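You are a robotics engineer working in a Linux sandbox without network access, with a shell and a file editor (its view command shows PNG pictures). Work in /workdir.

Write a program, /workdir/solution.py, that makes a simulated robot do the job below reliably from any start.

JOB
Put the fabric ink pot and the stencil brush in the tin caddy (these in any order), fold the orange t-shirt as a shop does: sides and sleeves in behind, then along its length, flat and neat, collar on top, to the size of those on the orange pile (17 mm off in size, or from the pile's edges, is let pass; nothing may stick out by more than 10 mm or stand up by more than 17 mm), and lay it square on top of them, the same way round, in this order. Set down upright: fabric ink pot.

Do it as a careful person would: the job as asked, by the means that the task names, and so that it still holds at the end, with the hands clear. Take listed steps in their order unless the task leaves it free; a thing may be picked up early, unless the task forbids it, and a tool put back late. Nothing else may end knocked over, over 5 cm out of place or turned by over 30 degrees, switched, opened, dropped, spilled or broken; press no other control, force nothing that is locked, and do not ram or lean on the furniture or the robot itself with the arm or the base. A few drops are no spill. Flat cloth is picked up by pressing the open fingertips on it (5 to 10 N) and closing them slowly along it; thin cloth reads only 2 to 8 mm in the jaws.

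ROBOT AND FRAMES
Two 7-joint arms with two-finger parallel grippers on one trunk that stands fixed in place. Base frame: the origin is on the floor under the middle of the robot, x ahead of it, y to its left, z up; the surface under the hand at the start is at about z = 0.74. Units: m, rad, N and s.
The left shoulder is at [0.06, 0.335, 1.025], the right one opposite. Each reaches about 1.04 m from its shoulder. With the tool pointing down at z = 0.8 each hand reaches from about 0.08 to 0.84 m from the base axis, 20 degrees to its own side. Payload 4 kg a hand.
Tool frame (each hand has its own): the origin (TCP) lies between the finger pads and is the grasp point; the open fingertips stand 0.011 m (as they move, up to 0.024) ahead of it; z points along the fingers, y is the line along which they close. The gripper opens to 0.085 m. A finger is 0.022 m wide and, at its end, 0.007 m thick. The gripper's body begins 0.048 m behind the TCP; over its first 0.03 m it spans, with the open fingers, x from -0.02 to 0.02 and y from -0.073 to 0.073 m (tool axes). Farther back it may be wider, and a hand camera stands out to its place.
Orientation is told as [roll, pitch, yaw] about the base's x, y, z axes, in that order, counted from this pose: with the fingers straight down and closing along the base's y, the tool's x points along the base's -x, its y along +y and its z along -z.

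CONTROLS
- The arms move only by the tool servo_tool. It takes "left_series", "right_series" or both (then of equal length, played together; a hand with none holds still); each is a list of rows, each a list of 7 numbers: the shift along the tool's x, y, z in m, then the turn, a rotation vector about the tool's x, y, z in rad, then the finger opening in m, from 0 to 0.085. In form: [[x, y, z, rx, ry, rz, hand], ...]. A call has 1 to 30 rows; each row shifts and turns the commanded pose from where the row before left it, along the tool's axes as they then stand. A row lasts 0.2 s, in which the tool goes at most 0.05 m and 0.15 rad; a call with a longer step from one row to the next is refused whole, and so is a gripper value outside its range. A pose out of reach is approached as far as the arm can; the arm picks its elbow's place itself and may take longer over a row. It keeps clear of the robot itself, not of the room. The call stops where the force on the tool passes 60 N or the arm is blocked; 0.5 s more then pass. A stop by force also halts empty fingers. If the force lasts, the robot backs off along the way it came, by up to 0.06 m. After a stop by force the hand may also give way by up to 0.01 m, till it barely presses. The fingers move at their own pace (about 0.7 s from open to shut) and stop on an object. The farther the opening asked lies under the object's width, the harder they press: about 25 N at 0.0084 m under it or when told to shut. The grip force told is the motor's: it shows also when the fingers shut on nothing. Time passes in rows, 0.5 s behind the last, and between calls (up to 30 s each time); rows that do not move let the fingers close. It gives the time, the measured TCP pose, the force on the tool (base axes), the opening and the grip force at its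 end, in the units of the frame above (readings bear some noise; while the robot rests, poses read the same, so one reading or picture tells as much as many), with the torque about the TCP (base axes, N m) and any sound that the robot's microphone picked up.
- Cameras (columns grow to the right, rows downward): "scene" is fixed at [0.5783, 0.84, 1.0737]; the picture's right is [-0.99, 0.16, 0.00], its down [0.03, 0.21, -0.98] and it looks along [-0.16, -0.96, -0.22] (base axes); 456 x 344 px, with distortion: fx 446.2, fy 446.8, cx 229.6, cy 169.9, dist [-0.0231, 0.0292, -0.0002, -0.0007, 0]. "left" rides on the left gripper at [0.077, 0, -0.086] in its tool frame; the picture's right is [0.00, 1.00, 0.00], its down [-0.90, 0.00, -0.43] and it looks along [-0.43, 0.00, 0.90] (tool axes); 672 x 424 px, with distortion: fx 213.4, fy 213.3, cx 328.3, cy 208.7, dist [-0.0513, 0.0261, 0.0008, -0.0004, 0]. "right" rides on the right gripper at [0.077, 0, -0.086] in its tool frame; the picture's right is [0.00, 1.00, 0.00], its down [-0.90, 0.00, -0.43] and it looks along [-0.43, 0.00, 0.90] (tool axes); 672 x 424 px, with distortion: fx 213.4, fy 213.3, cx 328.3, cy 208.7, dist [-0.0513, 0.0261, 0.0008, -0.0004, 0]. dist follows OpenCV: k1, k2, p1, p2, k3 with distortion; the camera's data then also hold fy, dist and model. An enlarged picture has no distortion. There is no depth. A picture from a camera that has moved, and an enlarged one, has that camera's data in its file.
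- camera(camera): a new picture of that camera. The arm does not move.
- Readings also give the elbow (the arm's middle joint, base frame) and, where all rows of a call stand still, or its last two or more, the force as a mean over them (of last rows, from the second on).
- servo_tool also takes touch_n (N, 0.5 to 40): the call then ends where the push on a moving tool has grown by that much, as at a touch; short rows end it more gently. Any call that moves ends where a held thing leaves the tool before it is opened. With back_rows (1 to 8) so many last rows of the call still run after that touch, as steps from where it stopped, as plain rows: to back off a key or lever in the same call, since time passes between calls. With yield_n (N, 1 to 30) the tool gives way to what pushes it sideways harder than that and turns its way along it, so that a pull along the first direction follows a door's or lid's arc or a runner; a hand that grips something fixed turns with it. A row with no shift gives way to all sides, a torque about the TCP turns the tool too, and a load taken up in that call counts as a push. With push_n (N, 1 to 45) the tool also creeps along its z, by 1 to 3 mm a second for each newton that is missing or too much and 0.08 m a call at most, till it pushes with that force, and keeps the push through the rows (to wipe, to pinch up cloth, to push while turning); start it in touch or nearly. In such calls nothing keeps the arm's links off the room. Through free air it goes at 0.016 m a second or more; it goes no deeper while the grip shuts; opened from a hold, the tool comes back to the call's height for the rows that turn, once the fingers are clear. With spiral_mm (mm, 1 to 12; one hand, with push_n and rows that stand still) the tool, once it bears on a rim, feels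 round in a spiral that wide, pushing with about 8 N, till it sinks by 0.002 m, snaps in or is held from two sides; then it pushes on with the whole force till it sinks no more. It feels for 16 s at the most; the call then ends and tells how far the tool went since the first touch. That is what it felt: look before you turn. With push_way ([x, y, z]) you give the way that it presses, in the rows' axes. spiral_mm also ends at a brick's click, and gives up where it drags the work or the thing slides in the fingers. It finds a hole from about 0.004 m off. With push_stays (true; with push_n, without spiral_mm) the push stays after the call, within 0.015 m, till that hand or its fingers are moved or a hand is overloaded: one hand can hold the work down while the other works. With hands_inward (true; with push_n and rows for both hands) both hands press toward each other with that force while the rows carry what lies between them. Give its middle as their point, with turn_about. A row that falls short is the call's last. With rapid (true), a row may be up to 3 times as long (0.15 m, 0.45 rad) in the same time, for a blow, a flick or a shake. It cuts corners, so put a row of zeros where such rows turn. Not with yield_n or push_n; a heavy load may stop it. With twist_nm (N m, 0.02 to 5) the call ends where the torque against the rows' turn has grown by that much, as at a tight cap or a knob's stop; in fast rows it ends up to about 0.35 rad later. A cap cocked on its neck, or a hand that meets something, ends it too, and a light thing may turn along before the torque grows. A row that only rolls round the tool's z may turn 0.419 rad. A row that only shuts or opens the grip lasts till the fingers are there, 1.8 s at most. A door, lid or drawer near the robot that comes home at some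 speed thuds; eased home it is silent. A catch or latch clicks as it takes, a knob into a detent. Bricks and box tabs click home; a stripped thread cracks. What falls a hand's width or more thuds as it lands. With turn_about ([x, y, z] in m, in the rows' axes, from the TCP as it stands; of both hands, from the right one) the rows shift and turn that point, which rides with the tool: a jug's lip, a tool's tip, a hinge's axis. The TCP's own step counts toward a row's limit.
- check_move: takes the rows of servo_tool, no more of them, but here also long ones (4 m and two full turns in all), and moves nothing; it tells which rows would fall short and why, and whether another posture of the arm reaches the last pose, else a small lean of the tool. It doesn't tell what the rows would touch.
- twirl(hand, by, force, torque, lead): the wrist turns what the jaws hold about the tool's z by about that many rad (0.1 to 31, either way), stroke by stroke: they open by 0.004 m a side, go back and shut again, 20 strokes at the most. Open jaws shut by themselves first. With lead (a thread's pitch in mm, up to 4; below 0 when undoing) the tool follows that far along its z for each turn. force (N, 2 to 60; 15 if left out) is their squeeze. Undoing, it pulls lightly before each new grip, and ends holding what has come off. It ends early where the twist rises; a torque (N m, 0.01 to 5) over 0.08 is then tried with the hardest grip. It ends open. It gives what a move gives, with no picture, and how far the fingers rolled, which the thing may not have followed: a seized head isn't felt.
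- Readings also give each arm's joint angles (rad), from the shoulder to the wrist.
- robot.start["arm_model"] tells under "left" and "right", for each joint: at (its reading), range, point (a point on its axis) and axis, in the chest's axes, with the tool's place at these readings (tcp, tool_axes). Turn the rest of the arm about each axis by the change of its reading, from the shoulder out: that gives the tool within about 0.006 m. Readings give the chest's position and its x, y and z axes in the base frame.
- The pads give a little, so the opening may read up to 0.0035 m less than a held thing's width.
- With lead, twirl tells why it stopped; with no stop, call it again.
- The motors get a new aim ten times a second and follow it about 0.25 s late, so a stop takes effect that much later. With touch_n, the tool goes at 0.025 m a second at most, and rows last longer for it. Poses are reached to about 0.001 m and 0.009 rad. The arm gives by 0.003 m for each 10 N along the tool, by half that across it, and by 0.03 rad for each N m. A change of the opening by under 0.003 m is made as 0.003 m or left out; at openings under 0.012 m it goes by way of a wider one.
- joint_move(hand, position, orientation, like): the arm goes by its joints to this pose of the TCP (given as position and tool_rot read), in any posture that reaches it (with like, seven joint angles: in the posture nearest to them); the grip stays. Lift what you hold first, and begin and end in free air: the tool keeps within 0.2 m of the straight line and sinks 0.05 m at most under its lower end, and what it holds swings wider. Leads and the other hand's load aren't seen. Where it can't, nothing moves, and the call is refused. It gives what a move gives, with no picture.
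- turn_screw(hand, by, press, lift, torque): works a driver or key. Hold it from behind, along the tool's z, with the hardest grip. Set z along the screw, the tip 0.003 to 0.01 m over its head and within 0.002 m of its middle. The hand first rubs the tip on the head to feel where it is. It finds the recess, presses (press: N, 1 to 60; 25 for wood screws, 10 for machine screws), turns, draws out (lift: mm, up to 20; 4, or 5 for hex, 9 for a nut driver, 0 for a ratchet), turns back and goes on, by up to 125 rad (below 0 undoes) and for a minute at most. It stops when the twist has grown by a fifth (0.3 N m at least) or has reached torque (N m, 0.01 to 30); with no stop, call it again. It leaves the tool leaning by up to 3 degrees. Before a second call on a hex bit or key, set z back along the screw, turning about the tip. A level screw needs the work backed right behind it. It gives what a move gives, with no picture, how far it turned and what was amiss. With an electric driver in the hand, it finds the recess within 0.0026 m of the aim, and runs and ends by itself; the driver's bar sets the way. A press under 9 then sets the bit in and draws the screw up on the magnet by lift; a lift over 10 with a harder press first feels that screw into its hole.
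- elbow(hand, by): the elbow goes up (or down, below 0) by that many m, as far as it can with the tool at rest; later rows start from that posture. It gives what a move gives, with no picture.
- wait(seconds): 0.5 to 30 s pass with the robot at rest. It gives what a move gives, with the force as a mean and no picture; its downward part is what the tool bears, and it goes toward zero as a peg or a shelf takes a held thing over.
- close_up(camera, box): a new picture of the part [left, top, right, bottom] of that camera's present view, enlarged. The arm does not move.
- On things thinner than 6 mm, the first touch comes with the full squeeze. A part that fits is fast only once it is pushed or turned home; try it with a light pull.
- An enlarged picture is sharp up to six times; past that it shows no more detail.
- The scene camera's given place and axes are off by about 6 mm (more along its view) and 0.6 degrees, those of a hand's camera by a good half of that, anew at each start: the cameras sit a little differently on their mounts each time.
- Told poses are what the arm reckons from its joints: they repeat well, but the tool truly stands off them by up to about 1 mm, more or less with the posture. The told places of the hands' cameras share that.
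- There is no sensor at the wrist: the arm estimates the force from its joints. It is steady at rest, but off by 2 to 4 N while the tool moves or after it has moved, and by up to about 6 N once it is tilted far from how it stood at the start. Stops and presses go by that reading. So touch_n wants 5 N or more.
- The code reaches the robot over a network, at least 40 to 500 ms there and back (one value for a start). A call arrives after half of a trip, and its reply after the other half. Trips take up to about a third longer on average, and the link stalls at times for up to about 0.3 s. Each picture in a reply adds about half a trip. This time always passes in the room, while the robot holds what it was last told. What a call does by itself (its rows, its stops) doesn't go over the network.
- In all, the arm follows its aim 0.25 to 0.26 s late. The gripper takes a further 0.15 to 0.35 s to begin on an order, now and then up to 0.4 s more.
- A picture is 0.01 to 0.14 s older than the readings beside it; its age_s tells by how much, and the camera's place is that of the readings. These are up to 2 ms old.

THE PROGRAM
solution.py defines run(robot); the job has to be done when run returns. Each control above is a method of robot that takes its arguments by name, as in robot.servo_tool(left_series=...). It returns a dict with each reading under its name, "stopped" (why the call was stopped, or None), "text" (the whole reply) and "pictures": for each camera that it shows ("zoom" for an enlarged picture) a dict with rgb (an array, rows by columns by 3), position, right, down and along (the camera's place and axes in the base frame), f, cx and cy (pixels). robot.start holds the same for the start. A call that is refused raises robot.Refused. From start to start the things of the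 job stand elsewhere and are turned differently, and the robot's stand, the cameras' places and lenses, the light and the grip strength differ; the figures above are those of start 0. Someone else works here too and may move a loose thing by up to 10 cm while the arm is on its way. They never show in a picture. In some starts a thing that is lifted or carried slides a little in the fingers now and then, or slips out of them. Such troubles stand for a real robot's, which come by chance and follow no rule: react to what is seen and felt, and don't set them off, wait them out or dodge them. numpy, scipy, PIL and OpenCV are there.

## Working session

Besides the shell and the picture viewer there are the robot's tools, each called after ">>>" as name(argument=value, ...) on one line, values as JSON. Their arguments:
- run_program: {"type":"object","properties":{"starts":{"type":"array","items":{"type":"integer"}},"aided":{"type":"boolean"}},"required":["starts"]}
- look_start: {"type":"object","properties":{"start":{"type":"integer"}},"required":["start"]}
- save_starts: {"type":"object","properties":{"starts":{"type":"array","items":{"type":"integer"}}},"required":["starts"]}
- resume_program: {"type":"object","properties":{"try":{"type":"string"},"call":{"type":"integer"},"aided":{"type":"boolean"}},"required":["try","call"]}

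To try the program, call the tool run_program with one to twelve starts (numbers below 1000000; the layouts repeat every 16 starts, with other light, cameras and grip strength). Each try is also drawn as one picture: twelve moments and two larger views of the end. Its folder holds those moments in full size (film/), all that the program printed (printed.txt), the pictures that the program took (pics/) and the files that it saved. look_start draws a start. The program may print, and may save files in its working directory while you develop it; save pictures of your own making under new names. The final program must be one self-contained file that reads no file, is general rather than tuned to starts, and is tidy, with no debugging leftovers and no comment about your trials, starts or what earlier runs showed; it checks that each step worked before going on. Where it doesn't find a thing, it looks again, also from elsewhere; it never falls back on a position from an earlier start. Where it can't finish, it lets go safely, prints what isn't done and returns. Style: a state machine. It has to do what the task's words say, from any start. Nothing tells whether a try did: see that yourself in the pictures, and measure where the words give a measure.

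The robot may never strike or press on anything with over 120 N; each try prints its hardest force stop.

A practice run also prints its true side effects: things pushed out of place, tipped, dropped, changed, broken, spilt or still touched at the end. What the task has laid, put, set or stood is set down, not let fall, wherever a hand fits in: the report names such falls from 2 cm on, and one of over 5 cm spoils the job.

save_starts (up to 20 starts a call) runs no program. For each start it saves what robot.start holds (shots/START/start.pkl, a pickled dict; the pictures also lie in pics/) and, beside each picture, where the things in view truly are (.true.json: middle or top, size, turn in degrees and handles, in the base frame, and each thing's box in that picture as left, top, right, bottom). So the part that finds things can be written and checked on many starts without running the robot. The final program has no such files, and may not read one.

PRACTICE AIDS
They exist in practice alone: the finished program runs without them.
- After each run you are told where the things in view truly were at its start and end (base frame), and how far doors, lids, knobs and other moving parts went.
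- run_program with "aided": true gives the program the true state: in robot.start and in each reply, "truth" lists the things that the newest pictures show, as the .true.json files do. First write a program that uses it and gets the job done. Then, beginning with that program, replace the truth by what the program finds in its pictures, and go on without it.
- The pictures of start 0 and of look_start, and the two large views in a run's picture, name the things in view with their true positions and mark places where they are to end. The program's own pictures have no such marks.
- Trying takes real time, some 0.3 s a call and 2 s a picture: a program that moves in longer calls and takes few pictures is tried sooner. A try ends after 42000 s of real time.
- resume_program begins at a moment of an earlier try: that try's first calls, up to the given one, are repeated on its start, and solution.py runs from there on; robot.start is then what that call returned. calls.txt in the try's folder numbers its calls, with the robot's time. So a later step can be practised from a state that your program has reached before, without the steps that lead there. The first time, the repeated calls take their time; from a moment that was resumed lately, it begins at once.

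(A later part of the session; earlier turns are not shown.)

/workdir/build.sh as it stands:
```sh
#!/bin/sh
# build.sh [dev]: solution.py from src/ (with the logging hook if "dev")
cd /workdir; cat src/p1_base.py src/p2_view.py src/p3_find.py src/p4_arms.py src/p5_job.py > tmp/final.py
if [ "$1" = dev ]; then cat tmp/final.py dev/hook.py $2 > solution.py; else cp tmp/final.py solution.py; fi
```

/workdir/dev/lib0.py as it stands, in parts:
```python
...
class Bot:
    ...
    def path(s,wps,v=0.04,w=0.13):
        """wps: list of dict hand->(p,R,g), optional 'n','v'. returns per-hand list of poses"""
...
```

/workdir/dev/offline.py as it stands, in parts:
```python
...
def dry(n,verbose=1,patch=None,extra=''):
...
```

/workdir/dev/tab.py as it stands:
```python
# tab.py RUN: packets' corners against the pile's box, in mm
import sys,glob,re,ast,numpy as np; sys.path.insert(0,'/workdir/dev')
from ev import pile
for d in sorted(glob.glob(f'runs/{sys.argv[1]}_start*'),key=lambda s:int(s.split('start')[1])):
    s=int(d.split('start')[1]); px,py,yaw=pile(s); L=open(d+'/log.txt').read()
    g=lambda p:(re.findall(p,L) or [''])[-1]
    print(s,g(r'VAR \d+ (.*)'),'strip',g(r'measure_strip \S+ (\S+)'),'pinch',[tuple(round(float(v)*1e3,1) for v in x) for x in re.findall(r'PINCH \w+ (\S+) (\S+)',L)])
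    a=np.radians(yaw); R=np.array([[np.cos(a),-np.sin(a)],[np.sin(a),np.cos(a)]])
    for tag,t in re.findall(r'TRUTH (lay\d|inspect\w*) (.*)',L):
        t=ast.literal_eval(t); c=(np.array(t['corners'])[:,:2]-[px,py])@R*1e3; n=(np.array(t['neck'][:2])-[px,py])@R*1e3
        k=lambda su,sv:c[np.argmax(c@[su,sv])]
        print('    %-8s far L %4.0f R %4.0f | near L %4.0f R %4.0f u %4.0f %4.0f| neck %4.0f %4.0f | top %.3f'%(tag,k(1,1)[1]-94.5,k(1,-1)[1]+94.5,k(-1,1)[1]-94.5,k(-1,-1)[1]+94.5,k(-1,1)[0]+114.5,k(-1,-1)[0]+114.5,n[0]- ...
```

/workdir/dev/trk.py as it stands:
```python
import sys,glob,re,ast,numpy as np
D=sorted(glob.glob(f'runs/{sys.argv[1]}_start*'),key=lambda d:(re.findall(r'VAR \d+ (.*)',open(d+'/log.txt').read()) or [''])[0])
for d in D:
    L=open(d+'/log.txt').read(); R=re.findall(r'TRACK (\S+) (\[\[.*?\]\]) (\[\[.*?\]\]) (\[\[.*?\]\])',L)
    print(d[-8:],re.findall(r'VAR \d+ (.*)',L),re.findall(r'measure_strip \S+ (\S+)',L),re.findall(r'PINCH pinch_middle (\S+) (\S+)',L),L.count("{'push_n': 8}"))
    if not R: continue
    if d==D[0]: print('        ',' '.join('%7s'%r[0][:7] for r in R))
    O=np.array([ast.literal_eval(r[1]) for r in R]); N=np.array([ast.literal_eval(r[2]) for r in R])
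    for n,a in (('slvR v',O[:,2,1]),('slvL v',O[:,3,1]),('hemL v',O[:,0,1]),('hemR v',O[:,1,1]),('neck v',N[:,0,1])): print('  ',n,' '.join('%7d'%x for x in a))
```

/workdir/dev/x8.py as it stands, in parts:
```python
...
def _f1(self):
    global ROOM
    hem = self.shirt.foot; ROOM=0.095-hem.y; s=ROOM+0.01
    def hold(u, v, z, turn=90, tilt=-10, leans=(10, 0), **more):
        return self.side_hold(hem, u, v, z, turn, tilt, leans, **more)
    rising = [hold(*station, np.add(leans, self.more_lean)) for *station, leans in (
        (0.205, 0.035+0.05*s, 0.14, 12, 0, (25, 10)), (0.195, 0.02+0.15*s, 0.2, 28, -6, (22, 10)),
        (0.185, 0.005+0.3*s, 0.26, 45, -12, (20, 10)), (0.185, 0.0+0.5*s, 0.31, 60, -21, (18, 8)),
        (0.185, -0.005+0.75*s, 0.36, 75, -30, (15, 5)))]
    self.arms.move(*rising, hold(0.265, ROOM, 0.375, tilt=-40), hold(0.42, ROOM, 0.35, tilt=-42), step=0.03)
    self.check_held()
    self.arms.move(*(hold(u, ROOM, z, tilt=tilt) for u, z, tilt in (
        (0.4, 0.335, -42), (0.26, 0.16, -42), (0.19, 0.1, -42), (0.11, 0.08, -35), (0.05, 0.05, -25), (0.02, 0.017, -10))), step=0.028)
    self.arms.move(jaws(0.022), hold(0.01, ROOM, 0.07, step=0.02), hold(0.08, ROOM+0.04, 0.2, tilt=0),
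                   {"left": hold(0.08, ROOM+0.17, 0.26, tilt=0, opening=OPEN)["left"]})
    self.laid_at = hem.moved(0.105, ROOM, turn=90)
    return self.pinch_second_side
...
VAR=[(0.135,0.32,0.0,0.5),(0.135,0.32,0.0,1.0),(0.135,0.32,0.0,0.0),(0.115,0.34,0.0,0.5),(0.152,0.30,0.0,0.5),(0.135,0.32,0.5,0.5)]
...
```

```bash
cd /workdir && python3 - <<'EOF' 2>&1 | grep -v -e lay_on -e release -e pinch_first -e hang_over
import sys; sys.path.insert(0,'dev')
import offline
src=open('dev/x8.py').read().split('#RUN')[0]
for name,a,b in (('lean22',"leans=(10, 0), **more","leans=(22, 5), **more"),('lean-3',"leans=(10, 0), **more","leans=(-3, 0), **more"),('tilt',"(0.26, 0.16, -42), (0.19, 0.1, -42), (0.11, 0.08, -35), (0.05, 0.05, -25)","(0.26, 0.16, -36), (0.19, 0.1, -30), (0.11, 0.08, -23), (0.05, 0.05, -16)")):
  print(name); assert a in src
  for n,v in ((0,1),(13,2)):
    offline.dry(n,1,extra='\n'+src.replace(a,b)+f'\nV=VAR[{v}]\n')
EOF
```

```text
lean22
  fold_first_sid t=153 rq6=0.016 step=0.446 | l [ 0.4  0.7 -0.1  2.1  1.   0.6  0.2] r [ 0.3  0.7 -0.4  2.1  0.9  0.4  0.2]
  pinch_middle   t=195 llim=0.135 | l [ 0.   0.5 -1.   2.4  1.7  0.9 -2.3] r [ 0.3  0.6 -0.3  1.3  0.3  1.2 -0.6]
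  pinch_middle   t=197 llim=0.135 | l [ 0.   0.5 -1.   2.4  1.7  0.9 -2.3] r [ 0.2  0.7 -0.4  1.5  0.4  0.9 -0.8]
  pinch_middle   t=199 llim=0.135 | l [ 0.3  0.7 -0.9  2.3  1.7  1.1 -2.4] r [ 0.6  0.9 -0.3  1.1  0.5  1.1 -1. ]
layout 0 t=232 ['r90/15', 'r51/15']
  fold_first_sid t=185 rq6=0.003 step=0.323 | l [ 0.4  0.7 -0.1  2.   0.9  0.7  0.4] r [ 0.2  0.7 -0.5  1.9  0.8  0.5  0.3]
layout 13 t=263 ['r90/15', 'l-17/15', 'r-25/15']
lean-3
  fold_first_sid t=153 llim=0.096 lq6=0.014 rq6=0.141 step=0.353 | l [-0.1  0.6 -0.2  2.3  0.5  0.2  1. ] r [ 0.4  0.7 -0.3  2.   0.8  0.5  0.2]
  pinch_middle   t=195 llim=0.135 | l [ 0.   0.5 -1.   2.4  1.7  0.9 -2.3] r [ 0.3  0.6 -0.2  1.3  0.2  1.2 -0.6]
  pinch_middle   t=196 llim=0.135 | l [ 0.   0.5 -1.   2.4  1.7  0.9 -2.3] r [ 0.2  0.7 -0.4  1.5  0.4  0.9 -0.8]
  pinch_middle   t=199 llim=0.135 | l [ 0.3  0.7 -0.9  2.3  1.7  1.1 -2.4] r [ 0.6  0.9 -0.3  1.1  0.5  1.1 -1. ]
layout 0 t=231 ['r90/15', 'r51/15']
  fold_first_sid t=185 lq6=0.017 rq6=0.134 step=0.356 | l [-0.1  0.6 -0.3  2.1  0.5  0.3  1. ] r [ 0.3  0.7 -0.4  1.9  0.7  0.5  0.3]
layout 13 t=263 ['r90/15', 'l-17/15', 'r-25/15']
tilt
  pinch_middle   t=194 llim=0.135 | l [ 0.   0.5 -1.   2.4  1.7  0.9 -2.3] r [ 0.3  0.6 -0.2  1.3  0.2  1.2 -0.5]
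  pinch_middle   t=196 llim=0.135 | l [ 0.   0.5 -1.   2.4  1.7  0.9 -2.3] r [ 0.2  0.7 -0.4  1.5  0.4  0.9 -0.8]
  pinch_middle   t=199 llim=0.135 | l [ 0.3  0.7 -0.9  2.3  1.7  1.1 -2.4] r [ 0.6  0.9 -0.3  1.1  0.5  1.1 -1. ]
layout 0 t=231 ['r90/15', 'r51/15']
layout 13 t=262 ['r90/15', 'l-17/15', 'r-25/15']
```

```bash
cd /workdir && python3 - <<'EOF'
s=open('dev/x8.py').read()
a,b="(0.26, 0.16, -42), (0.19, 0.1, -42), (0.11, 0.08, -35), (0.05, 0.05, -25)","(0.26, 0.16, -36), (0.19, 0.1, -30), (0.11, 0.08, -23), (0.05, 0.05, -16)"
assert a in s; open('dev/x8.py','w').write(s.replace(a,b))
EOF
./build.sh dev dev/x8.py; python3 -c "import ast;ast.parse(open('solution.py').read())"
```

```text
(no output)
```

>>> run_program(starts=[0,1,2,3,4,5,6,7,9,10,11,13], aided=true)

```text
start 0: the program ran to its end; ended at 275 s after 109 calls; force stops 0; side effects: none; picture: runs/024_start0/film.png
truly, at the start (base frame, m): fabric ink pot middle [0.51, -0.214, 0.766], turned -98.0 degrees; tin caddy top [0.735, -0.365, 0.743], turned -90.0 degrees; stencil brush middle [0.545, 0.254, 0.787], turned -113.0 degrees; orange t-shirt middle [0.646, -0.005, 0.742], its own corners (two of the hem, then the upper outer ends) [[0.415, 0.161, 0.742], [0.415, -0.172, 0.742], [0.761, -0.258, 0.743], [0.761, 0.247, 0.743]], the middle of its top edge [0.849, -0.005, 0.742], 100% lying open; folded orange t-shirt middle [0.536, -0.36, 0.771], turned -89.0 degrees; folded orange t-shirt middle [0.535, -0.368, 0.75], turned -91.0 degrees; tin caddy middle [0.735, -0.365, 0.755], turned -90.0 degrees
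truly, at the end (base frame, m): fabric ink pot middle [0.757, -0.396, 0.77], turned 171.0 degrees; tin caddy top [0.735, -0.365, 0.743], turned -90.0 degrees; stencil brush middle [0.761, -0.326, 0.791], turned -164.0 degrees; orange t-shirt middle [0.527, -0.353, 0.794], its own corners (two of the hem, then the upper outer ends) [[0.61, -0.271, 0.789], [0.607, -0.404, 0.787], [0.597, -0.336, 0.798], [0.598, -0.337, 0.789]], the middle of its top edge [0.643, -0.354, 0.783], 32% lying open; folded orange t-shirt middle [0.536, -0.36, 0.771], turned -89.0 degrees; folded orange t-shirt middle [0.535, -0.368, 0.75], turned -91.0 degrees; tin caddy middle [0.735, -0.365, 0.755], turned -90.0 degrees
inspect: the t-shirt stands out over the pile
Not done: lay it square on the pile.

start 1: the program ran to its end; ended at 280 s after 109 calls; force stops 0; side effects: none; picture: runs/024_start1/film.png
truly, at the start (base frame, m): fabric ink pot middle [0.573, -0.209, 0.766], turned -89.0 degrees; tin caddy top [0.735, -0.365, 0.743], turned -90.0 degrees; stencil brush middle [0.595, 0.273, 0.787], turned -57.0 degrees; orange t-shirt middle [0.646, -0.005, 0.742], its own corners (two of the hem, then the upper outer ends) [[0.415, 0.161, 0.742], [0.415, -0.172, 0.742], [0.761, -0.258, 0.743], [0.761, 0.247, 0.743]], the middle of its top edge [0.849, -0.005, 0.742], 100% lying open; folded orange t-shirt middle [0.536, -0.36, 0.771], turned -89.0 degrees; folded orange t-shirt middle [0.535, -0.368, 0.75], turned -91.0 degrees; checked napkin middle [0.607, 0.469, 0.76], its own corners [[0.706, 0.527, 0.741], [0.653, 0.406, 0.741], [0.652, 0.416, 0.756], [0.493, 0.545, 0.741]], 28% lying open; tin caddy middle [0.735, -0.365, 0.755], turned -90.0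 degrees
truly, at the end (base frame, m): fabric ink pot middle [0.756, -0.394, 0.77], turned 177.0 degrees; tin caddy top [0.735, -0.365, 0.743], turned -90.0 degrees; stencil brush middle [0.759, -0.324, 0.791], turned -104.0 degrees; orange t-shirt middle [0.527, -0.351, 0.794], its own corners (two of the hem, then the upper outer ends) [[0.613, -0.286, 0.787], [0.613, -0.396, 0.786], [0.574, -0.314, 0.799], [0.582, -0.353, 0.789]], the middle of its top edge [0.646, -0.354, 0.783], 31% lying open; folded orange t-shirt middle [0.536, -0.36, 0.771], turned -89.0 degrees; folded orange t-shirt middle [0.535, -0.368, 0.75], turned -91.0 degrees; tin caddy middle [0.735, -0.365, 0.755], turned -90.0 degrees
inspect: the t-shirt stands out over the pile
Not done: lay it square on the pile.

start 2: the program ran to its end; ended at 280 s after 109 calls; force stops 0; side effects: none; picture: runs/024_start2/film.png
truly, at the start (base frame, m): fabric ink pot middle [0.564, -0.206, 0.766], turned -87.0 degrees; tin caddy top [0.735, -0.365, 0.743], turned -90.0 degrees; stencil brush middle [0.5, 0.181, 0.787], turned -96.0 degrees; orange t-shirt middle [0.646, -0.005, 0.742], its own corners (two of the hem, then the upper outer ends) [[0.415, 0.162, 0.742], [0.415, -0.171, 0.742], [0.761, -0.257, 0.743], [0.761, 0.247, 0.743]], the middle of its top edge [0.849, -0.005, 0.742], 100% lying open; folded orange t-shirt middle [0.536, -0.36, 0.771], turned -89.0 degrees; folded orange t-shirt middle [0.535, -0.368, 0.75], turned -91.0 degrees; tin caddy middle [0.735, -0.365, 0.755], turned -90.0 degrees
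truly, at the end (base frame, m): fabric ink pot middle [0.754, -0.398, 0.77], turned -179.0 degrees; tin caddy top [0.735, -0.365, 0.743], turned -90.0 degrees; stencil brush middle [0.758, -0.328, 0.791], turned -146.0 degrees; orange t-shirt middle [0.527, -0.358, 0.792], its own corners (two of the hem, then the upper outer ends) [[0.621, -0.303, 0.788], [0.619, -0.395, 0.793], [0.58, -0.324, 0.797], [0.597, -0.354, 0.787]], the middle of its top edge [0.64, -0.371, 0.783], 31% lying open; folded orange t-shirt middle [0.536, -0.36, 0.771], turned -89.0 degrees; folded orange t-shirt middle [0.535, -0.368, 0.75], turned -91.0 degrees; tin caddy middle [0.735, -0.365, 0.755], turned -90.0 degrees
inspect: the t-shirt stands out over the pile
Not done: lay it square on the pile.

start 3: the program ran to its end; ended at 290 s after 126 calls; force stops 0; side effects: none; picture: runs/024_start3/film.png
truly, at the start (base frame, m): fabric ink pot middle [0.559, -0.208, 0.766], turned -77.0 degrees; tin caddy top [0.735, -0.365, 0.743], turned -90.0 degrees; stencil brush middle [0.562, 0.296, 0.752], turned 133.0 degrees; orange t-shirt middle [0.646, -0.005, 0.742], its own corners (two of the hem, then the upper outer ends) [[0.415, 0.162, 0.742], [0.415, -0.171, 0.742], [0.761, -0.257, 0.743], [0.761, 0.247, 0.743]], the middle of its top edge [0.849, -0.005, 0.742], 100% lying open; folded orange t-shirt middle [0.536, -0.36, 0.771], turned -89.0 degrees; folded orange t-shirt middle [0.535, -0.368, 0.75], turned -91.0 degrees; tin caddy middle [0.735, -0.365, 0.755], turned -90.0 degrees; checked napkin middle [0.607, 0.469, 0.76], its own corners [[0.706, 0.527, 0.741], [0.652, 0.406, 0.741], [0.652, 0.416, 0.756], [0.493, 0.545, 0.741]], 28%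 lying open
truly, at the end (base frame, m): fabric ink pot middle [0.763, -0.403, 0.77], turned -165.0 degrees; tin caddy top [0.735, -0.365, 0.743], turned -90.0 degrees; stencil brush middle [0.735, -0.333, 0.756], turned 129.0 degrees; orange t-shirt middle [0.533, -0.354, 0.794], its own corners (two of the hem, then the upper outer ends) [[0.617, -0.286, 0.788], [0.624, -0.393, 0.788], [0.592, -0.322, 0.799], [0.59, -0.354, 0.788]], the middle of its top edge [0.65, -0.347, 0.783], 31% lying open; folded orange t-shirt middle [0.536, -0.36, 0.771], turned -89.0 degrees; folded orange t-shirt middle [0.535, -0.368, 0.75], turned -91.0 degrees; tin caddy middle [0.735, -0.365, 0.755], turned -90.0 degrees
inspect: the t-shirt stands out over the pile
Not done: lay it square on the pile.

start 4: the program ran to its end; ended at 261 s after 108 calls; force stops 0; side effects: none; picture: runs/024_start4/film.png
truly, at the start (base frame, m): fabric ink pot middle [0.505, -0.214, 0.766], turned -80.0 degrees; tin caddy top [0.735, -0.365, 0.743], turned -90.0 degrees; stencil brush middle [0.465, 0.197, 0.787], turned -119.0 degrees; orange t-shirt middle [0.646, -0.005, 0.742], its own corners (two of the hem, then the upper outer ends) [[0.415, 0.161, 0.742], [0.415, -0.172, 0.742], [0.761, -0.258, 0.743], [0.761, 0.247, 0.743]], the middle of its top edge [0.849, -0.005, 0.742], 100% lying open; folded orange t-shirt middle [0.536, -0.36, 0.771], turned -89.0 degrees; folded orange t-shirt middle [0.535, -0.368, 0.75], turned -91.0 degrees; tin caddy middle [0.735, -0.365, 0.755], turned -90.0 degrees
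truly, at the end (base frame, m): fabric ink pot middle [0.754, -0.397, 0.77], turned -170.0 degrees; tin caddy top [0.735, -0.365, 0.743], turned -90.0 degrees; stencil brush middle [0.758, -0.326, 0.791], turned -172.0 degrees; orange t-shirt middle [0.523, -0.361, 0.796], its own corners (two of the hem, then the upper outer ends) [[0.619, -0.305, 0.792], [0.613, -0.416, 0.793], [0.569, -0.319, 0.808], [0.581, -0.376, 0.797]], the middle of its top edge [0.633, -0.373, 0.783], 29% lying open; folded orange t-shirt middle [0.536, -0.36, 0.771], turned -89.0 degrees; folded orange t-shirt middle [0.535, -0.368, 0.75], turned -91.0 degrees; tin caddy middle [0.735, -0.365, 0.755], turned -90.0 degrees
The job is done.

start 5: the program ran to its end; ended at 261 s after 109 calls; force stops 0; side effects: none; picture: runs/024_start5/film.png
truly, at the start (base frame, m): fabric ink pot middle [0.499, -0.257, 0.766], turned -91.0 degrees; tin caddy top [0.735, -0.415, 0.743], turned -90.0 degrees; stencil brush middle [0.542, 0.18, 0.787], turned -120.0 degrees; orange t-shirt middle [0.646, -0.055, 0.742], its own corners (two of the hem, then the upper outer ends) [[0.415, 0.111, 0.742], [0.415, -0.222, 0.742], [0.761, -0.308, 0.743], [0.761, 0.197, 0.743]], the middle of its top edge [0.849, -0.055, 0.742], 100% lying open; folded orange t-shirt middle [0.536, -0.41, 0.771], turned -89.0 degrees; folded orange t-shirt middle [0.535, -0.418, 0.75], turned -91.0 degrees; tin caddy middle [0.735, -0.415, 0.755], turned -90.0 degrees
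truly, at the end (base frame, m): fabric ink pot middle [0.758, -0.446, 0.77], turned 179.0 degrees; tin caddy top [0.735, -0.415, 0.743], turned -90.0 degrees; stencil brush middle [0.761, -0.376, 0.791], turned -167.0 degrees; orange t-shirt middle [0.524, -0.405, 0.795], its own corners (two of the hem, then the upper outer ends) [[0.615, -0.335, 0.787], [0.605, -0.433, 0.793], [0.572, -0.371, 0.805], [0.58, -0.405, 0.792]], the middle of its top edge [0.636, -0.407, 0.783], 30% lying open; folded orange t-shirt middle [0.536, -0.41, 0.771], turned -89.0 degrees; folded orange t-shirt middle [0.535, -0.418, 0.75], turned -91.0 degrees; tin caddy middle [0.735, -0.415, 0.755], turned -90.0 degrees; checked napkin middle [0.607, 0.419, 0.76], its own corners [[0.706, 0.477, 0.741], [0.653, 0.356, 0.741], [0.652, 0.366, 0.756], [0.493, 0.495, 0.741]], 28% lying open
inspect: the t-shirt stands out over the pile
Not done: lay it square on the pile.

start 6: the program ran to its end; ended at 290 s after 109 calls; force stops 0; side effects: none; picture: runs/024_start6/film.png
truly, at the start (base frame, m): fabric ink pot middle [0.48, -0.205, 0.766], turned -82.0 degrees; tin caddy top [0.735, -0.365, 0.743], turned -90.0 degrees; stencil brush middle [0.587, 0.258, 0.787], turned -116.0 degrees; orange t-shirt middle [0.646, -0.005, 0.742], its own corners (two of the hem, then the upper outer ends) [[0.415, 0.162, 0.742], [0.415, -0.171, 0.742], [0.761, -0.257, 0.743], [0.761, 0.247, 0.743]], the middle of its top edge [0.849, -0.005, 0.742], 100% lying open; folded orange t-shirt middle [0.536, -0.36, 0.771], turned -89.0 degrees; folded orange t-shirt middle [0.535, -0.368, 0.75], turned -91.0 degrees; tin caddy middle [0.735, -0.365, 0.755], turned -90.0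 degrees; checked napkin middle [0.607, 0.469, 0.76], its own corners [[0.706, 0.527, 0.741], [0.652, 0.406, 0.741], [0.652, 0.416, 0.756], [0.493, 0.545, 0.741]], 28% lying open
truly, at the end (base frame, m): fabric ink pot middle [0.755, -0.398, 0.77], turned -172.0 degrees; tin caddy top [0.735, -0.365, 0.743], turned -90.0 degrees; stencil brush middle [0.758, -0.328, 0.791], turned -165.0 degrees; orange t-shirt middle [0.53, -0.357, 0.793], its own corners (two of the hem, then the upper outer ends) [[0.621, -0.276, 0.786], [0.621, -0.413, 0.788], [0.583, -0.338, 0.799], [0.599, -0.352, 0.788]], the middle of its top edge [0.646, -0.365, 0.783], 31% lying open; folded orange t-shirt middle [0.536, -0.36, 0.771], turned -89.0 degrees; folded orange t-shirt middle [0.535, -0.368, 0.75], turned -91.0 degrees; tin caddy middle [0.735, -0.365, 0.755], turned -90.0 degrees
inspect: the t-shirt stands out over the pile
Not done: lay it square on the pile.

start 7: the program ran to its end; ended at 265 s after 109 calls; force stops 0; side effects: none; picture: runs/024_start7/film.png
truly, at the start (base frame, m): fabric ink pot middle [0.479, -0.207, 0.766], turned -101.0 degrees; tin caddy top [0.735, -0.365, 0.743], turned -90.0 degrees; stencil brush middle [0.573, 0.186, 0.787], turned -126.0 degrees; orange t-shirt middle [0.646, -0.005, 0.742], its own corners (two of the hem, then the upper outer ends) [[0.415, 0.161, 0.742], [0.415, -0.172, 0.742], [0.761, -0.258, 0.743], [0.761, 0.247, 0.743]], the middle of its top edge [0.849, -0.005, 0.742], 100% lying open; folded orange t-shirt middle [0.536, -0.36, 0.771], turned -89.0 degrees; folded orange t-shirt middle [0.535, -0.368, 0.75], turned -91.0 degrees; tin caddy middle [0.735, -0.365, 0.755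], turned -90.0 degrees; checked napkin middle [0.607, 0.469, 0.76], its own corners [[0.706, 0.527, 0.741], [0.653, 0.406, 0.741], [0.652, 0.416, 0.756], [0.493, 0.545, 0.741]], 28% lying open
truly, at the end (base frame, m): fabric ink pot middle [0.756, -0.398, 0.77], turned 167.0 degrees; tin caddy top [0.735, -0.365, 0.743], turned -90.0 degrees; stencil brush middle [0.763, -0.325, 0.791], turned -171.0 degrees; orange t-shirt middle [0.53, -0.352, 0.796], its own corners (two of the hem, then the upper outer ends) [[0.602, -0.277, 0.785], [0.6, -0.395, 0.787], [0.588, -0.32, 0.792], [0.599, -0.336, 0.782]], the middle of its top edge [0.653, -0.347, 0.782], 30% lying open; folded orange t-shirt middle [0.536, -0.36, 0.771], turned -89.0 degrees; folded orange t-shirt middle [0.535, -0.368, 0.75], turned -91.0 degrees; tin caddy middle [0.735, -0.365, 0.755], turned -90.0 degrees
inspect: the t-shirt stands out over the pile
Not done: lay it square on the pile.

start 9: the program ran to its end; ended at 287 s after 126 calls; force stops 0; side effects: none; picture: runs/024_start9/film.png
truly, at the start (base frame, m): fabric ink pot middle [0.559, -0.206, 0.766], turned -86.0 degrees; tin caddy top [0.735, -0.365, 0.743], turned -90.0 degrees; stencil brush middle [0.61, 0.287, 0.752], turned -83.0 degrees; orange t-shirt middle [0.646, -0.005, 0.742], its own corners (two of the hem, then the upper outer ends) [[0.415, 0.161, 0.742], [0.415, -0.172, 0.742], [0.761, -0.258, 0.743], [0.761, 0.247, 0.743]], the middle of its top edge [0.849, -0.005, 0.742], 100% lying open; folded orange t-shirt middle [0.536, -0.36, 0.771], turned -89.0 degrees; folded orange t-shirt middle [0.535, -0.368, 0.75], turned -91.0 degrees
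truly, at the end (base frame, m): fabric ink pot middle [0.755, -0.404, 0.77], turned -178.0 degrees; tin caddy top [0.735, -0.365, 0.743], turned -90.0 degrees; stencil brush middle [0.735, -0.332, 0.756], turned -52.0 degrees; orange t-shirt middle [0.524, -0.358, 0.792], its own corners (two of the hem, then the upper outer ends) [[0.613, -0.29, 0.791], [0.616, -0.401, 0.785], [0.583, -0.32, 0.797], [0.586, -0.37, 0.787]], the middle of its top edge [0.641, -0.356, 0.783], 31% lying open; folded orange t-shirt middle [0.536, -0.36, 0.771], turned -89.0 degrees; folded orange t-shirt middle [0.535, -0.368, 0.75], turned -91.0 degrees; tin caddy middle [0.735, -0.365, 0.755], turned -90.0 degrees
inspect: the t-shirt stands out over the pile
Not done: lay it square on the pile.

start 10: the program ran to its end; ended at 297 s after 109 calls; force stops 0; side effects: none; picture: runs/024_start10/film.png
truly, at the start (base frame, m): fabric ink pot middle [0.493, -0.269, 0.766], turned -91.0 degrees; tin caddy top [0.735, -0.415, 0.743], turned -90.0 degrees; stencil brush middle [0.478, 0.168, 0.787], turned -58.0 degrees; orange t-shirt middle [0.646, -0.055, 0.742], its own corners (two of the hem, then the upper outer ends) [[0.415, 0.112, 0.742], [0.415, -0.221, 0.742], [0.761, -0.307, 0.743], [0.761, 0.197, 0.743]], the middle of its top edge [0.849, -0.055, 0.742], 100% lying open; folded orange t-shirt middle [0.536, -0.41, 0.771], turned -89.0 degrees; folded orange t-shirt middle [0.535, -0.418, 0.75], turned -91.0 degrees; tin caddy middle [0.735, -0.415, 0.755], turned -90.0 degrees
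truly, at the end (base frame, m): fabric ink pot middle [0.753, -0.449, 0.77], turned 178.0 degrees; tin caddy top [0.735, -0.415, 0.743], turned -90.0 degrees; stencil brush middle [0.761, -0.379, 0.791], turned -117.0 degrees; orange t-shirt middle [0.526, -0.413, 0.794], its own corners (two of the hem, then the upper outer ends) [[0.622, -0.34, 0.789], [0.603, -0.476, 0.785], [0.596, -0.388, 0.8], [0.573, -0.394, 0.788]], the middle of its top edge [0.641, -0.416, 0.783], 31% lying open; folded orange t-shirt middle [0.536, -0.41, 0.771], turned -89.0 degrees; folded orange t-shirt middle [0.535, -0.418, 0.75], turned -91.0 degrees; tin caddy middle [0.735, -0.415, 0.755], turned -90.0 degrees; checked napkin middle [0.607, 0.419, 0.76], its own corners [[0.706, 0.477, 0.741], [0.652, 0.356, 0.741], [0.65, 0.365, 0.75], [0.493, 0.496, 0.741]], 28% lying open
inspect: the t-shirt stands out over the pile
Not done: lay it square on the pile.

start 11: the program ran to its end; ended at 253 s after 108 calls; force stops 0; side effects: none; picture: runs/024_start11/film.png
truly, at the start (base frame, m): fabric ink pot middle [0.54, -0.206, 0.766], turned -71.0 degrees; tin caddy top [0.735, -0.365, 0.743], turned -90.0 degrees; stencil brush middle [0.565, 0.238, 0.787], turned -105.0 degrees; orange t-shirt middle [0.646, -0.005, 0.742], its own corners (two of the hem, then the upper outer ends) [[0.415, 0.161, 0.742], [0.415, -0.172, 0.742], [0.761, -0.258, 0.743], [0.761, 0.247, 0.743]], the middle of its top edge [0.849, -0.005, 0.742], 100% lying open; folded orange t-shirt middle [0.536, -0.36, 0.771], turned -89.0 degrees; folded orange t-shirt middle [0.535, -0.368, 0.75], turned -91.0 degrees; tin caddy middle [0.735, -0.365, 0.755], turned -90.0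 degrees; checked napkin middle [0.607, 0.469, 0.76], its own corners [[0.706, 0.527, 0.741], [0.653, 0.406, 0.741], [0.652, 0.416, 0.756], [0.493, 0.545, 0.741]], 28% lying open
truly, at the end (base frame, m): fabric ink pot middle [0.753, -0.398, 0.77], turned -163.0 degrees; tin caddy top [0.735, -0.365, 0.743], turned -90.0 degrees; stencil brush middle [0.759, -0.325, 0.791], turned -152.0 degrees; orange t-shirt middle [0.527, -0.356, 0.794], its own corners (two of the hem, then the upper outer ends) [[0.618, -0.294, 0.786], [0.606, -0.391, 0.79], [0.587, -0.325, 0.8], [0.558, -0.378, 0.794]], the middle of its top edge [0.645, -0.358, 0.783], 30% lying open; folded orange t-shirt middle [0.536, -0.36, 0.771], turned -89.0 degrees; folded orange t-shirt middle [0.535, -0.368, 0.75], turned -91.0 degrees; tin caddy middle [0.735, -0.365, 0.755], turned -90.0 degrees
The job is done.

start 13: the program ran to its end; ended at 284 s after 126 calls; force stops 0; side effects: none; picture: runs/024_start13/film.png
truly, at the start (base frame, m): fabric ink pot middle [0.578, -0.208, 0.766], turned -85.0 degrees; tin caddy top [0.785, -0.365, 0.743], turned -90.0 degrees; stencil brush middle [0.535, 0.266, 0.752], turned -17.0 degrees; orange t-shirt middle [0.696, -0.005, 0.742], its own corners (two of the hem, then the upper outer ends) [[0.465, 0.162, 0.742], [0.465, -0.171, 0.742], [0.811, -0.257, 0.743], [0.811, 0.247, 0.743]], the middle of its top edge [0.899, -0.005, 0.742], 100% lying open; folded orange t-shirt middle [0.586, -0.36, 0.771], turned -89.0 degrees; folded orange t-shirt middle [0.585, -0.368, 0.75], turned -91.0 degrees; checked napkin middle [0.657, 0.469, 0.76], its own corners [[0.756, 0.527, 0.741], [0.702, 0.406, 0.741],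 [0.702, 0.416, 0.756], [0.543, 0.545, 0.741]], 28% lying open
truly, at the end (base frame, m): fabric ink pot middle [0.802, -0.402, 0.77], turned -180.0 degrees; tin caddy top [0.785, -0.365, 0.743], turned -90.0 degrees; stencil brush middle [0.784, -0.331, 0.756], turned -52.0 degrees; orange t-shirt middle [0.577, -0.354, 0.794], its own corners (two of the hem, then the upper outer ends) [[0.662, -0.281, 0.793], [0.664, -0.408, 0.786], [0.637, -0.348, 0.806], [0.629, -0.36, 0.786]], the middle of its top edge [0.691, -0.35, 0.783], 31% lying open; folded orange t-shirt middle [0.586, -0.36, 0.771], turned -89.0 degrees; folded orange t-shirt middle [0.585, -0.368, 0.75], turned -91.0 degrees; tin caddy middle [0.785, -0.365, 0.755], turned -90.0 degrees
inspect: the t-shirt stands out over the pile
Not done: lay it square on the pile.
```

```bash
cd /workdir && python3 dev/ev.py 024 && cp tmp/m.png tmp/m024.png && python3 dev/tab.py 024 && python3 dev/mem.py 024 && python3 dev/trk.py 024
```

```text
0 (0.135, 0.32, 0.5, 0.5) strip 0.4391x0.1802 pinch [(4.7, 3.6), (4.7, 4.0), (7.6, 7.6)]
    inspect  far L   27 R  -15 | near L  -13 R    3 u   -0    4| neck   -7    4 | top 0.819
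1 (0.135, 0.32, 0.0, 1.0) strip 0.4326x0.1784 pinch [(4.1, 4.4), (5.1, 4.1), (6.8, 7.5)]
    inspect  far L   17 R    4 | near L   -8 R    4 u    4   12| neck   -4    4 | top 0.818
2 (0.135, 0.32, 0.5, 0.5) strip 0.4361x0.1817 pinch [(5.3, 6.0), (4.8, 5.6), (6.5, 7.7)]
    inspect  far L   20 R  -16 | near L   -8 R    3 u    7    1| neck  -11  -13 | top 0.815
3 (0.135, 0.32, 0.0, 0.5) strip 0.4357x0.1872 pinch [(6.1, 4.5), (5.1, 4.0), (6.7, 7.2)]
    inspect  far L   27 R    6 | near L   -2 R   -2 u   10   18| neck   -0   11 | top 0.817
4 (0.152, 0.3, 0.0, 0.5) strip 0.4353x0.1828 pinch [(4.0, 5.9), (4.8, 3.5), (6.8, 7.9)]
    inspect  far L    1 R    4 | near L   -3 R    4 u    5   -1| neck  -18  -15 | top 0.819
5 (0.135, 0.32, 0.0, 0.5) strip 0.4348x0.1836 pinch [(4.0, 4.4), (4.0, 4.8), (7.2, 8.0)]
    inspect  far L   24 R   -3 | near L   -3 R    3 u   10    6| neck  -14    1 | top 0.815
6 (0.135, 0.32, 0.0, 0.0) strip 0.4389x0.1840 pinch [(4.4, 5.6), (4.4, 5.2), (6.8, 8.4)]
    inspect  far L   26 R  -17 | near L   -2 R    2 u   13    7| neck   -5   -7 | top 0.818
7 (0.135, 0.32, 0.0, 1.0) strip 0.4374x0.1756 pinch [(4.7, 5.2), (5.2, 4.7), (6.8, 7.5)]
    inspect  far L    9 R    7 | near L  -14 R    5 u    5    7| neck    3   11 | top 0.829
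9 (0.135, 0.32, 0.0, 0.0) strip 0.4361x0.1827 pinch [(4.5, 4.5), (4.8, 3.8), (7.0, 7.7)]
    inspect  far L   21 R   -9 | near L   -1 R    1 u    4    7| neck   -9    2 | top 0.815
10 (0.152, 0.3, 0.0, 0.5) strip 0.4369x0.1869 pinch [(4.3, 5.2), (4.3, 4.0), (5.9, 7.6)]
    inspect  far L    1 R  -21 | near L   -5 R    3 u    9   -3| neck  -10   -8 | top 0.817
11 (0.115, 0.34, 0.0, 0.5) strip 0.4350x0.1863 pinch [(4.4, 4.0), (4.4, 4.8), (6.0, 7.6)]
    inspect  far L   13 R   -4 | near L   -3 R   -1 u    3    6| neck   -5    0 | top 0.814
13 (0.115, 0.34, 0.0, 0.5) strip 0.4341x0.1808 pinch [(3.9, 5.1), (4.7, 4.7), (5.9, 8.2)]
    inspect  far L   12 R    4 | near L  -10 R    5 u   -0    5| neck   -9    8 | top 0.817
024  0 strip neck    7 L   78 R  -77 tipL  -68 tipR   48 | pinched neck    1 | final neck    4 L  118 R -114 tipL   18 tipR   19 0.0076 0.0076 1 (0.135, 0.32, 0.5, 0.5)
024  1 strip neck    1 L   89 R  -83 tipL  -63 tipR   53 | pinched neck   -7 | final neck    4 L  107 R  -95 tipL    2 tipR   41 0.0068 0.0075 1 (0.135, 0.32, 0.0, 1.0)
024  2 strip neck   -0 L   88 R  -87 tipL  -56 tipR   51 | pinched neck  -10 | final neck  -13 L  127 R  -98 tipL   18 tipR   48 0.0065 0.0077 1 (0.135, 0.32, 0.5, 0.5)
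024  3 strip neck    6 L   87 R  -96 tipL  -57 tipR   44 | pinched neck    9 | final neck   11 L  110 R -100 tipL   -6 tipR   26 0.0067 0.0072 1 (0.135, 0.32, 0.0, 0.5)
024  4 strip neck   -3 L   87 R  -71 tipL  -57 tipR   64 | pinched neck  -20 | final neck  -15 L  110 R  -76 tipL   -2 tipR   55 0.0068 0.0079 1 (0.152, 0.3, 0.0, 0.5)
024  5 strip neck    7 L   78 R  -85 tipL  -30 tipR   44 | pinched neck    3 | final neck    1 L  117 R  -99 tipL    3 tipR   37 0.0072 0.008 1 (0.135, 0.32, 0.0, 0.5)
024  6 strip neck   -3 L   88 R  -74 tipL  -56 tipR   61 | pinched neck  -18 | final neck   -7 L  127 R -105 tipL   14 tipR   28 0.0068 0.0084 1 (0.135, 0.32, 0.0, 0.0)
024  7 strip neck    9 L   79 R  -86 tipL  -72 tipR   45 | pinched neck   11 | final neck   11 L   93 R  -99 tipL   12 tipR   28 0.0068 0.0075 1 (0.135, 0.32, 0.0, 1.0)
024  9 strip neck   -2 L   90 R  -83 tipL  -52 tipR   62 | pinched neck   -1 | final neck    2 L  114 R -106 tipL  -13 tipR   37 0.007 0.0077 1 (0.135, 0.32, 0.0, 0.0)
024 10 strip neck    9 L   74 R  -97 tipL  -67 tipR   47 | pinched neck   -5 | final neck   -8 L  103 R -108 tipL   23 tipR   29 0.0059 0.0076 1 (0.152, 0.3, 0.0, 0.5)
024 11 strip neck    3 L   89 R  -85 tipL  -47 tipR   44 | pinched neck   -7 | final neck    0 L  107 R  -99 tipL  -18 tipR   34 0.006 0.0076 1 (0.115, 0.34, 0.0, 0.5)
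024 13 strip neck    4 L   81 R  -86 tipL  -70 tipR   53 | pinched neck    0 | final neck    8 L   98 R  -99 tipL   -9 tipR    3 0.0059 0.0082 1 (0.115, 0.34, 0.0, 0.5)
_start11 ['(0.115, 0.34, 0.0, 0.5)'] ['0.4350x0.1863'] [('0.006', '0.0076')] 1
         pinched     arc dragged      up    over
   slvR v      40      54      48      38      30
   slvL v     -52     -33     -36     -13     -13
   hemL v      52      49      49      54      61
   hemR v     -41     -39     -35     -18     -27
   neck v      -7       1      -2      10       0
_start13 ['(0.115, 0.34, 0.0, 0.5)'] ['0.4341x0.1808'] [('0.0059', '0.0082')] 1
   slvR v      52      53      49      29      22
   slvL v     -72     -40     -38     -11       3
   hemL v      51      49      52      66      70
   hemR v     -49     -47     -46     -34     -37
   neck v       0       1       3      15      16
4_start9 ['(0.135, 0.32, 0.0, 0.0)'] ['0.4361x0.1827'] [('0.007', '0.0077')] 1
   slvR v      57      59      54      47      39
   slvL v     -56     -34     -36     -24     -15
   hemL v      60      60      60      61      63
   hemR v     -39     -32     -32     -43     -41
   neck v      -1      -1      -3       0      -4
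4_start6 ['(0.135, 0.32, 0.0, 0.0)'] ['0.4389x0.1840'] [('0.0068', '0.0084')] 1
   slvR v      48      44      39      30      23
   slvL v     -68     -33     -32     -11       2
   hemL v      49      49      48      74      78
   hemR v     -45     -37     -32     -50     -50
   neck v     -18     -15     -17     -18     -16
4_start5 ['(0.135, 0.32, 0.0, 0.5)'] ['0.4348x0.1836'] [('0.0072', '0.008')] 1
   slvR v      46      39      36      30      39
   slvL v     -28     -11     -13      -9       5
   hemL v      57      60      59      58      72
   hemR v     -51     -50     -49     -24     -18
   neck v       3      -3      -2       2       4
4_start3 ['(0.135, 0.32, 0.0, 0.5)'] ['0.4357x0.1872'] [('0.0067', '0.0072')] 1
   slvR v      49      51      49      37      34
   slvL v     -52     -20     -17      -2       8
   hemL v      55      54      54      79      72
   hemR v     -36     -21     -17     -20     -28
   neck v       9       8       9      15      13
4_start7 ['(0.135, 0.32, 0.0, 1.0)'] ['0.4374x0.1756'] [('0.0068', '0.0075')] 1
   slvR v      53      58      58      35      42
   slvL v     -68     -31     -24       0      24
   hemL v      51      51      52      51      69
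   hemR v     -41     -37     -26     -11     -10
   neck v      11       4      10      24      28
4_start1 ['(0.135, 0.32, 0.0, 1.0)'] ['0.4326x0.1784'] [('0.0068', '0.0075')] 1
   slvR v      48      54      51      27      33
   slvL v     -69     -38     -34     -13       4
   hemL v      57      54      57      48      56
   hemR v     -51     -48     -40     -18     -15
   neck v      -7      -7      -5      14       3
4_start2 ['(0.135, 0.32, 0.5, 0.5)'] ['0.4361x0.1817'] [('0.0065', '0.0077')] 1
   slvR v      43      56      51      40      35
   slvL v     -64     -32     -25      -8       5
   hemL v      48      49      48      52      58
   hemR v     -43     -30     -27     -24     -30
   neck v     -10     -14     -14     -10      -6
4_start0 ['(0.135, 0.32, 0.5, 0.5)'] ['0.4391x0.1802'] [('0.0076', '0.0076')] 1
   slvR v      51      58      54      39      31
   slvL v     -66     -31     -29      -2      20
   hemL v      50      55      55      79      85
   hemR v     -44     -42     -42     -38     -37
   neck v       1       2       3       9       9
_start10 ['(0.152, 0.3, 0.0, 0.5)'] ['0.4369x0.1869'] [('0.0059', '0.0076')] 1
   slvR v      46      41      36      27      27
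   slvL v     -68     -24     -29       4      20
   hemL v      51      55      52      63      68
   hemR v     -61     -53     -54     -54     -52
   neck v      -5       0       0       2       1
4_start4 ['(0.152, 0.3, 0.0, 0.5)'] ['0.4353x0.1828'] [('0.0068', '0.0079')] 1
   slvR v      51      49      49      35      38
   slvL v     -70     -37     -36     -21     -13
   hemL v      49      52      50      51      63
   hemR v     -57     -55     -54     -43     -47
   neck v     -20     -16     -15      -9     -11
```

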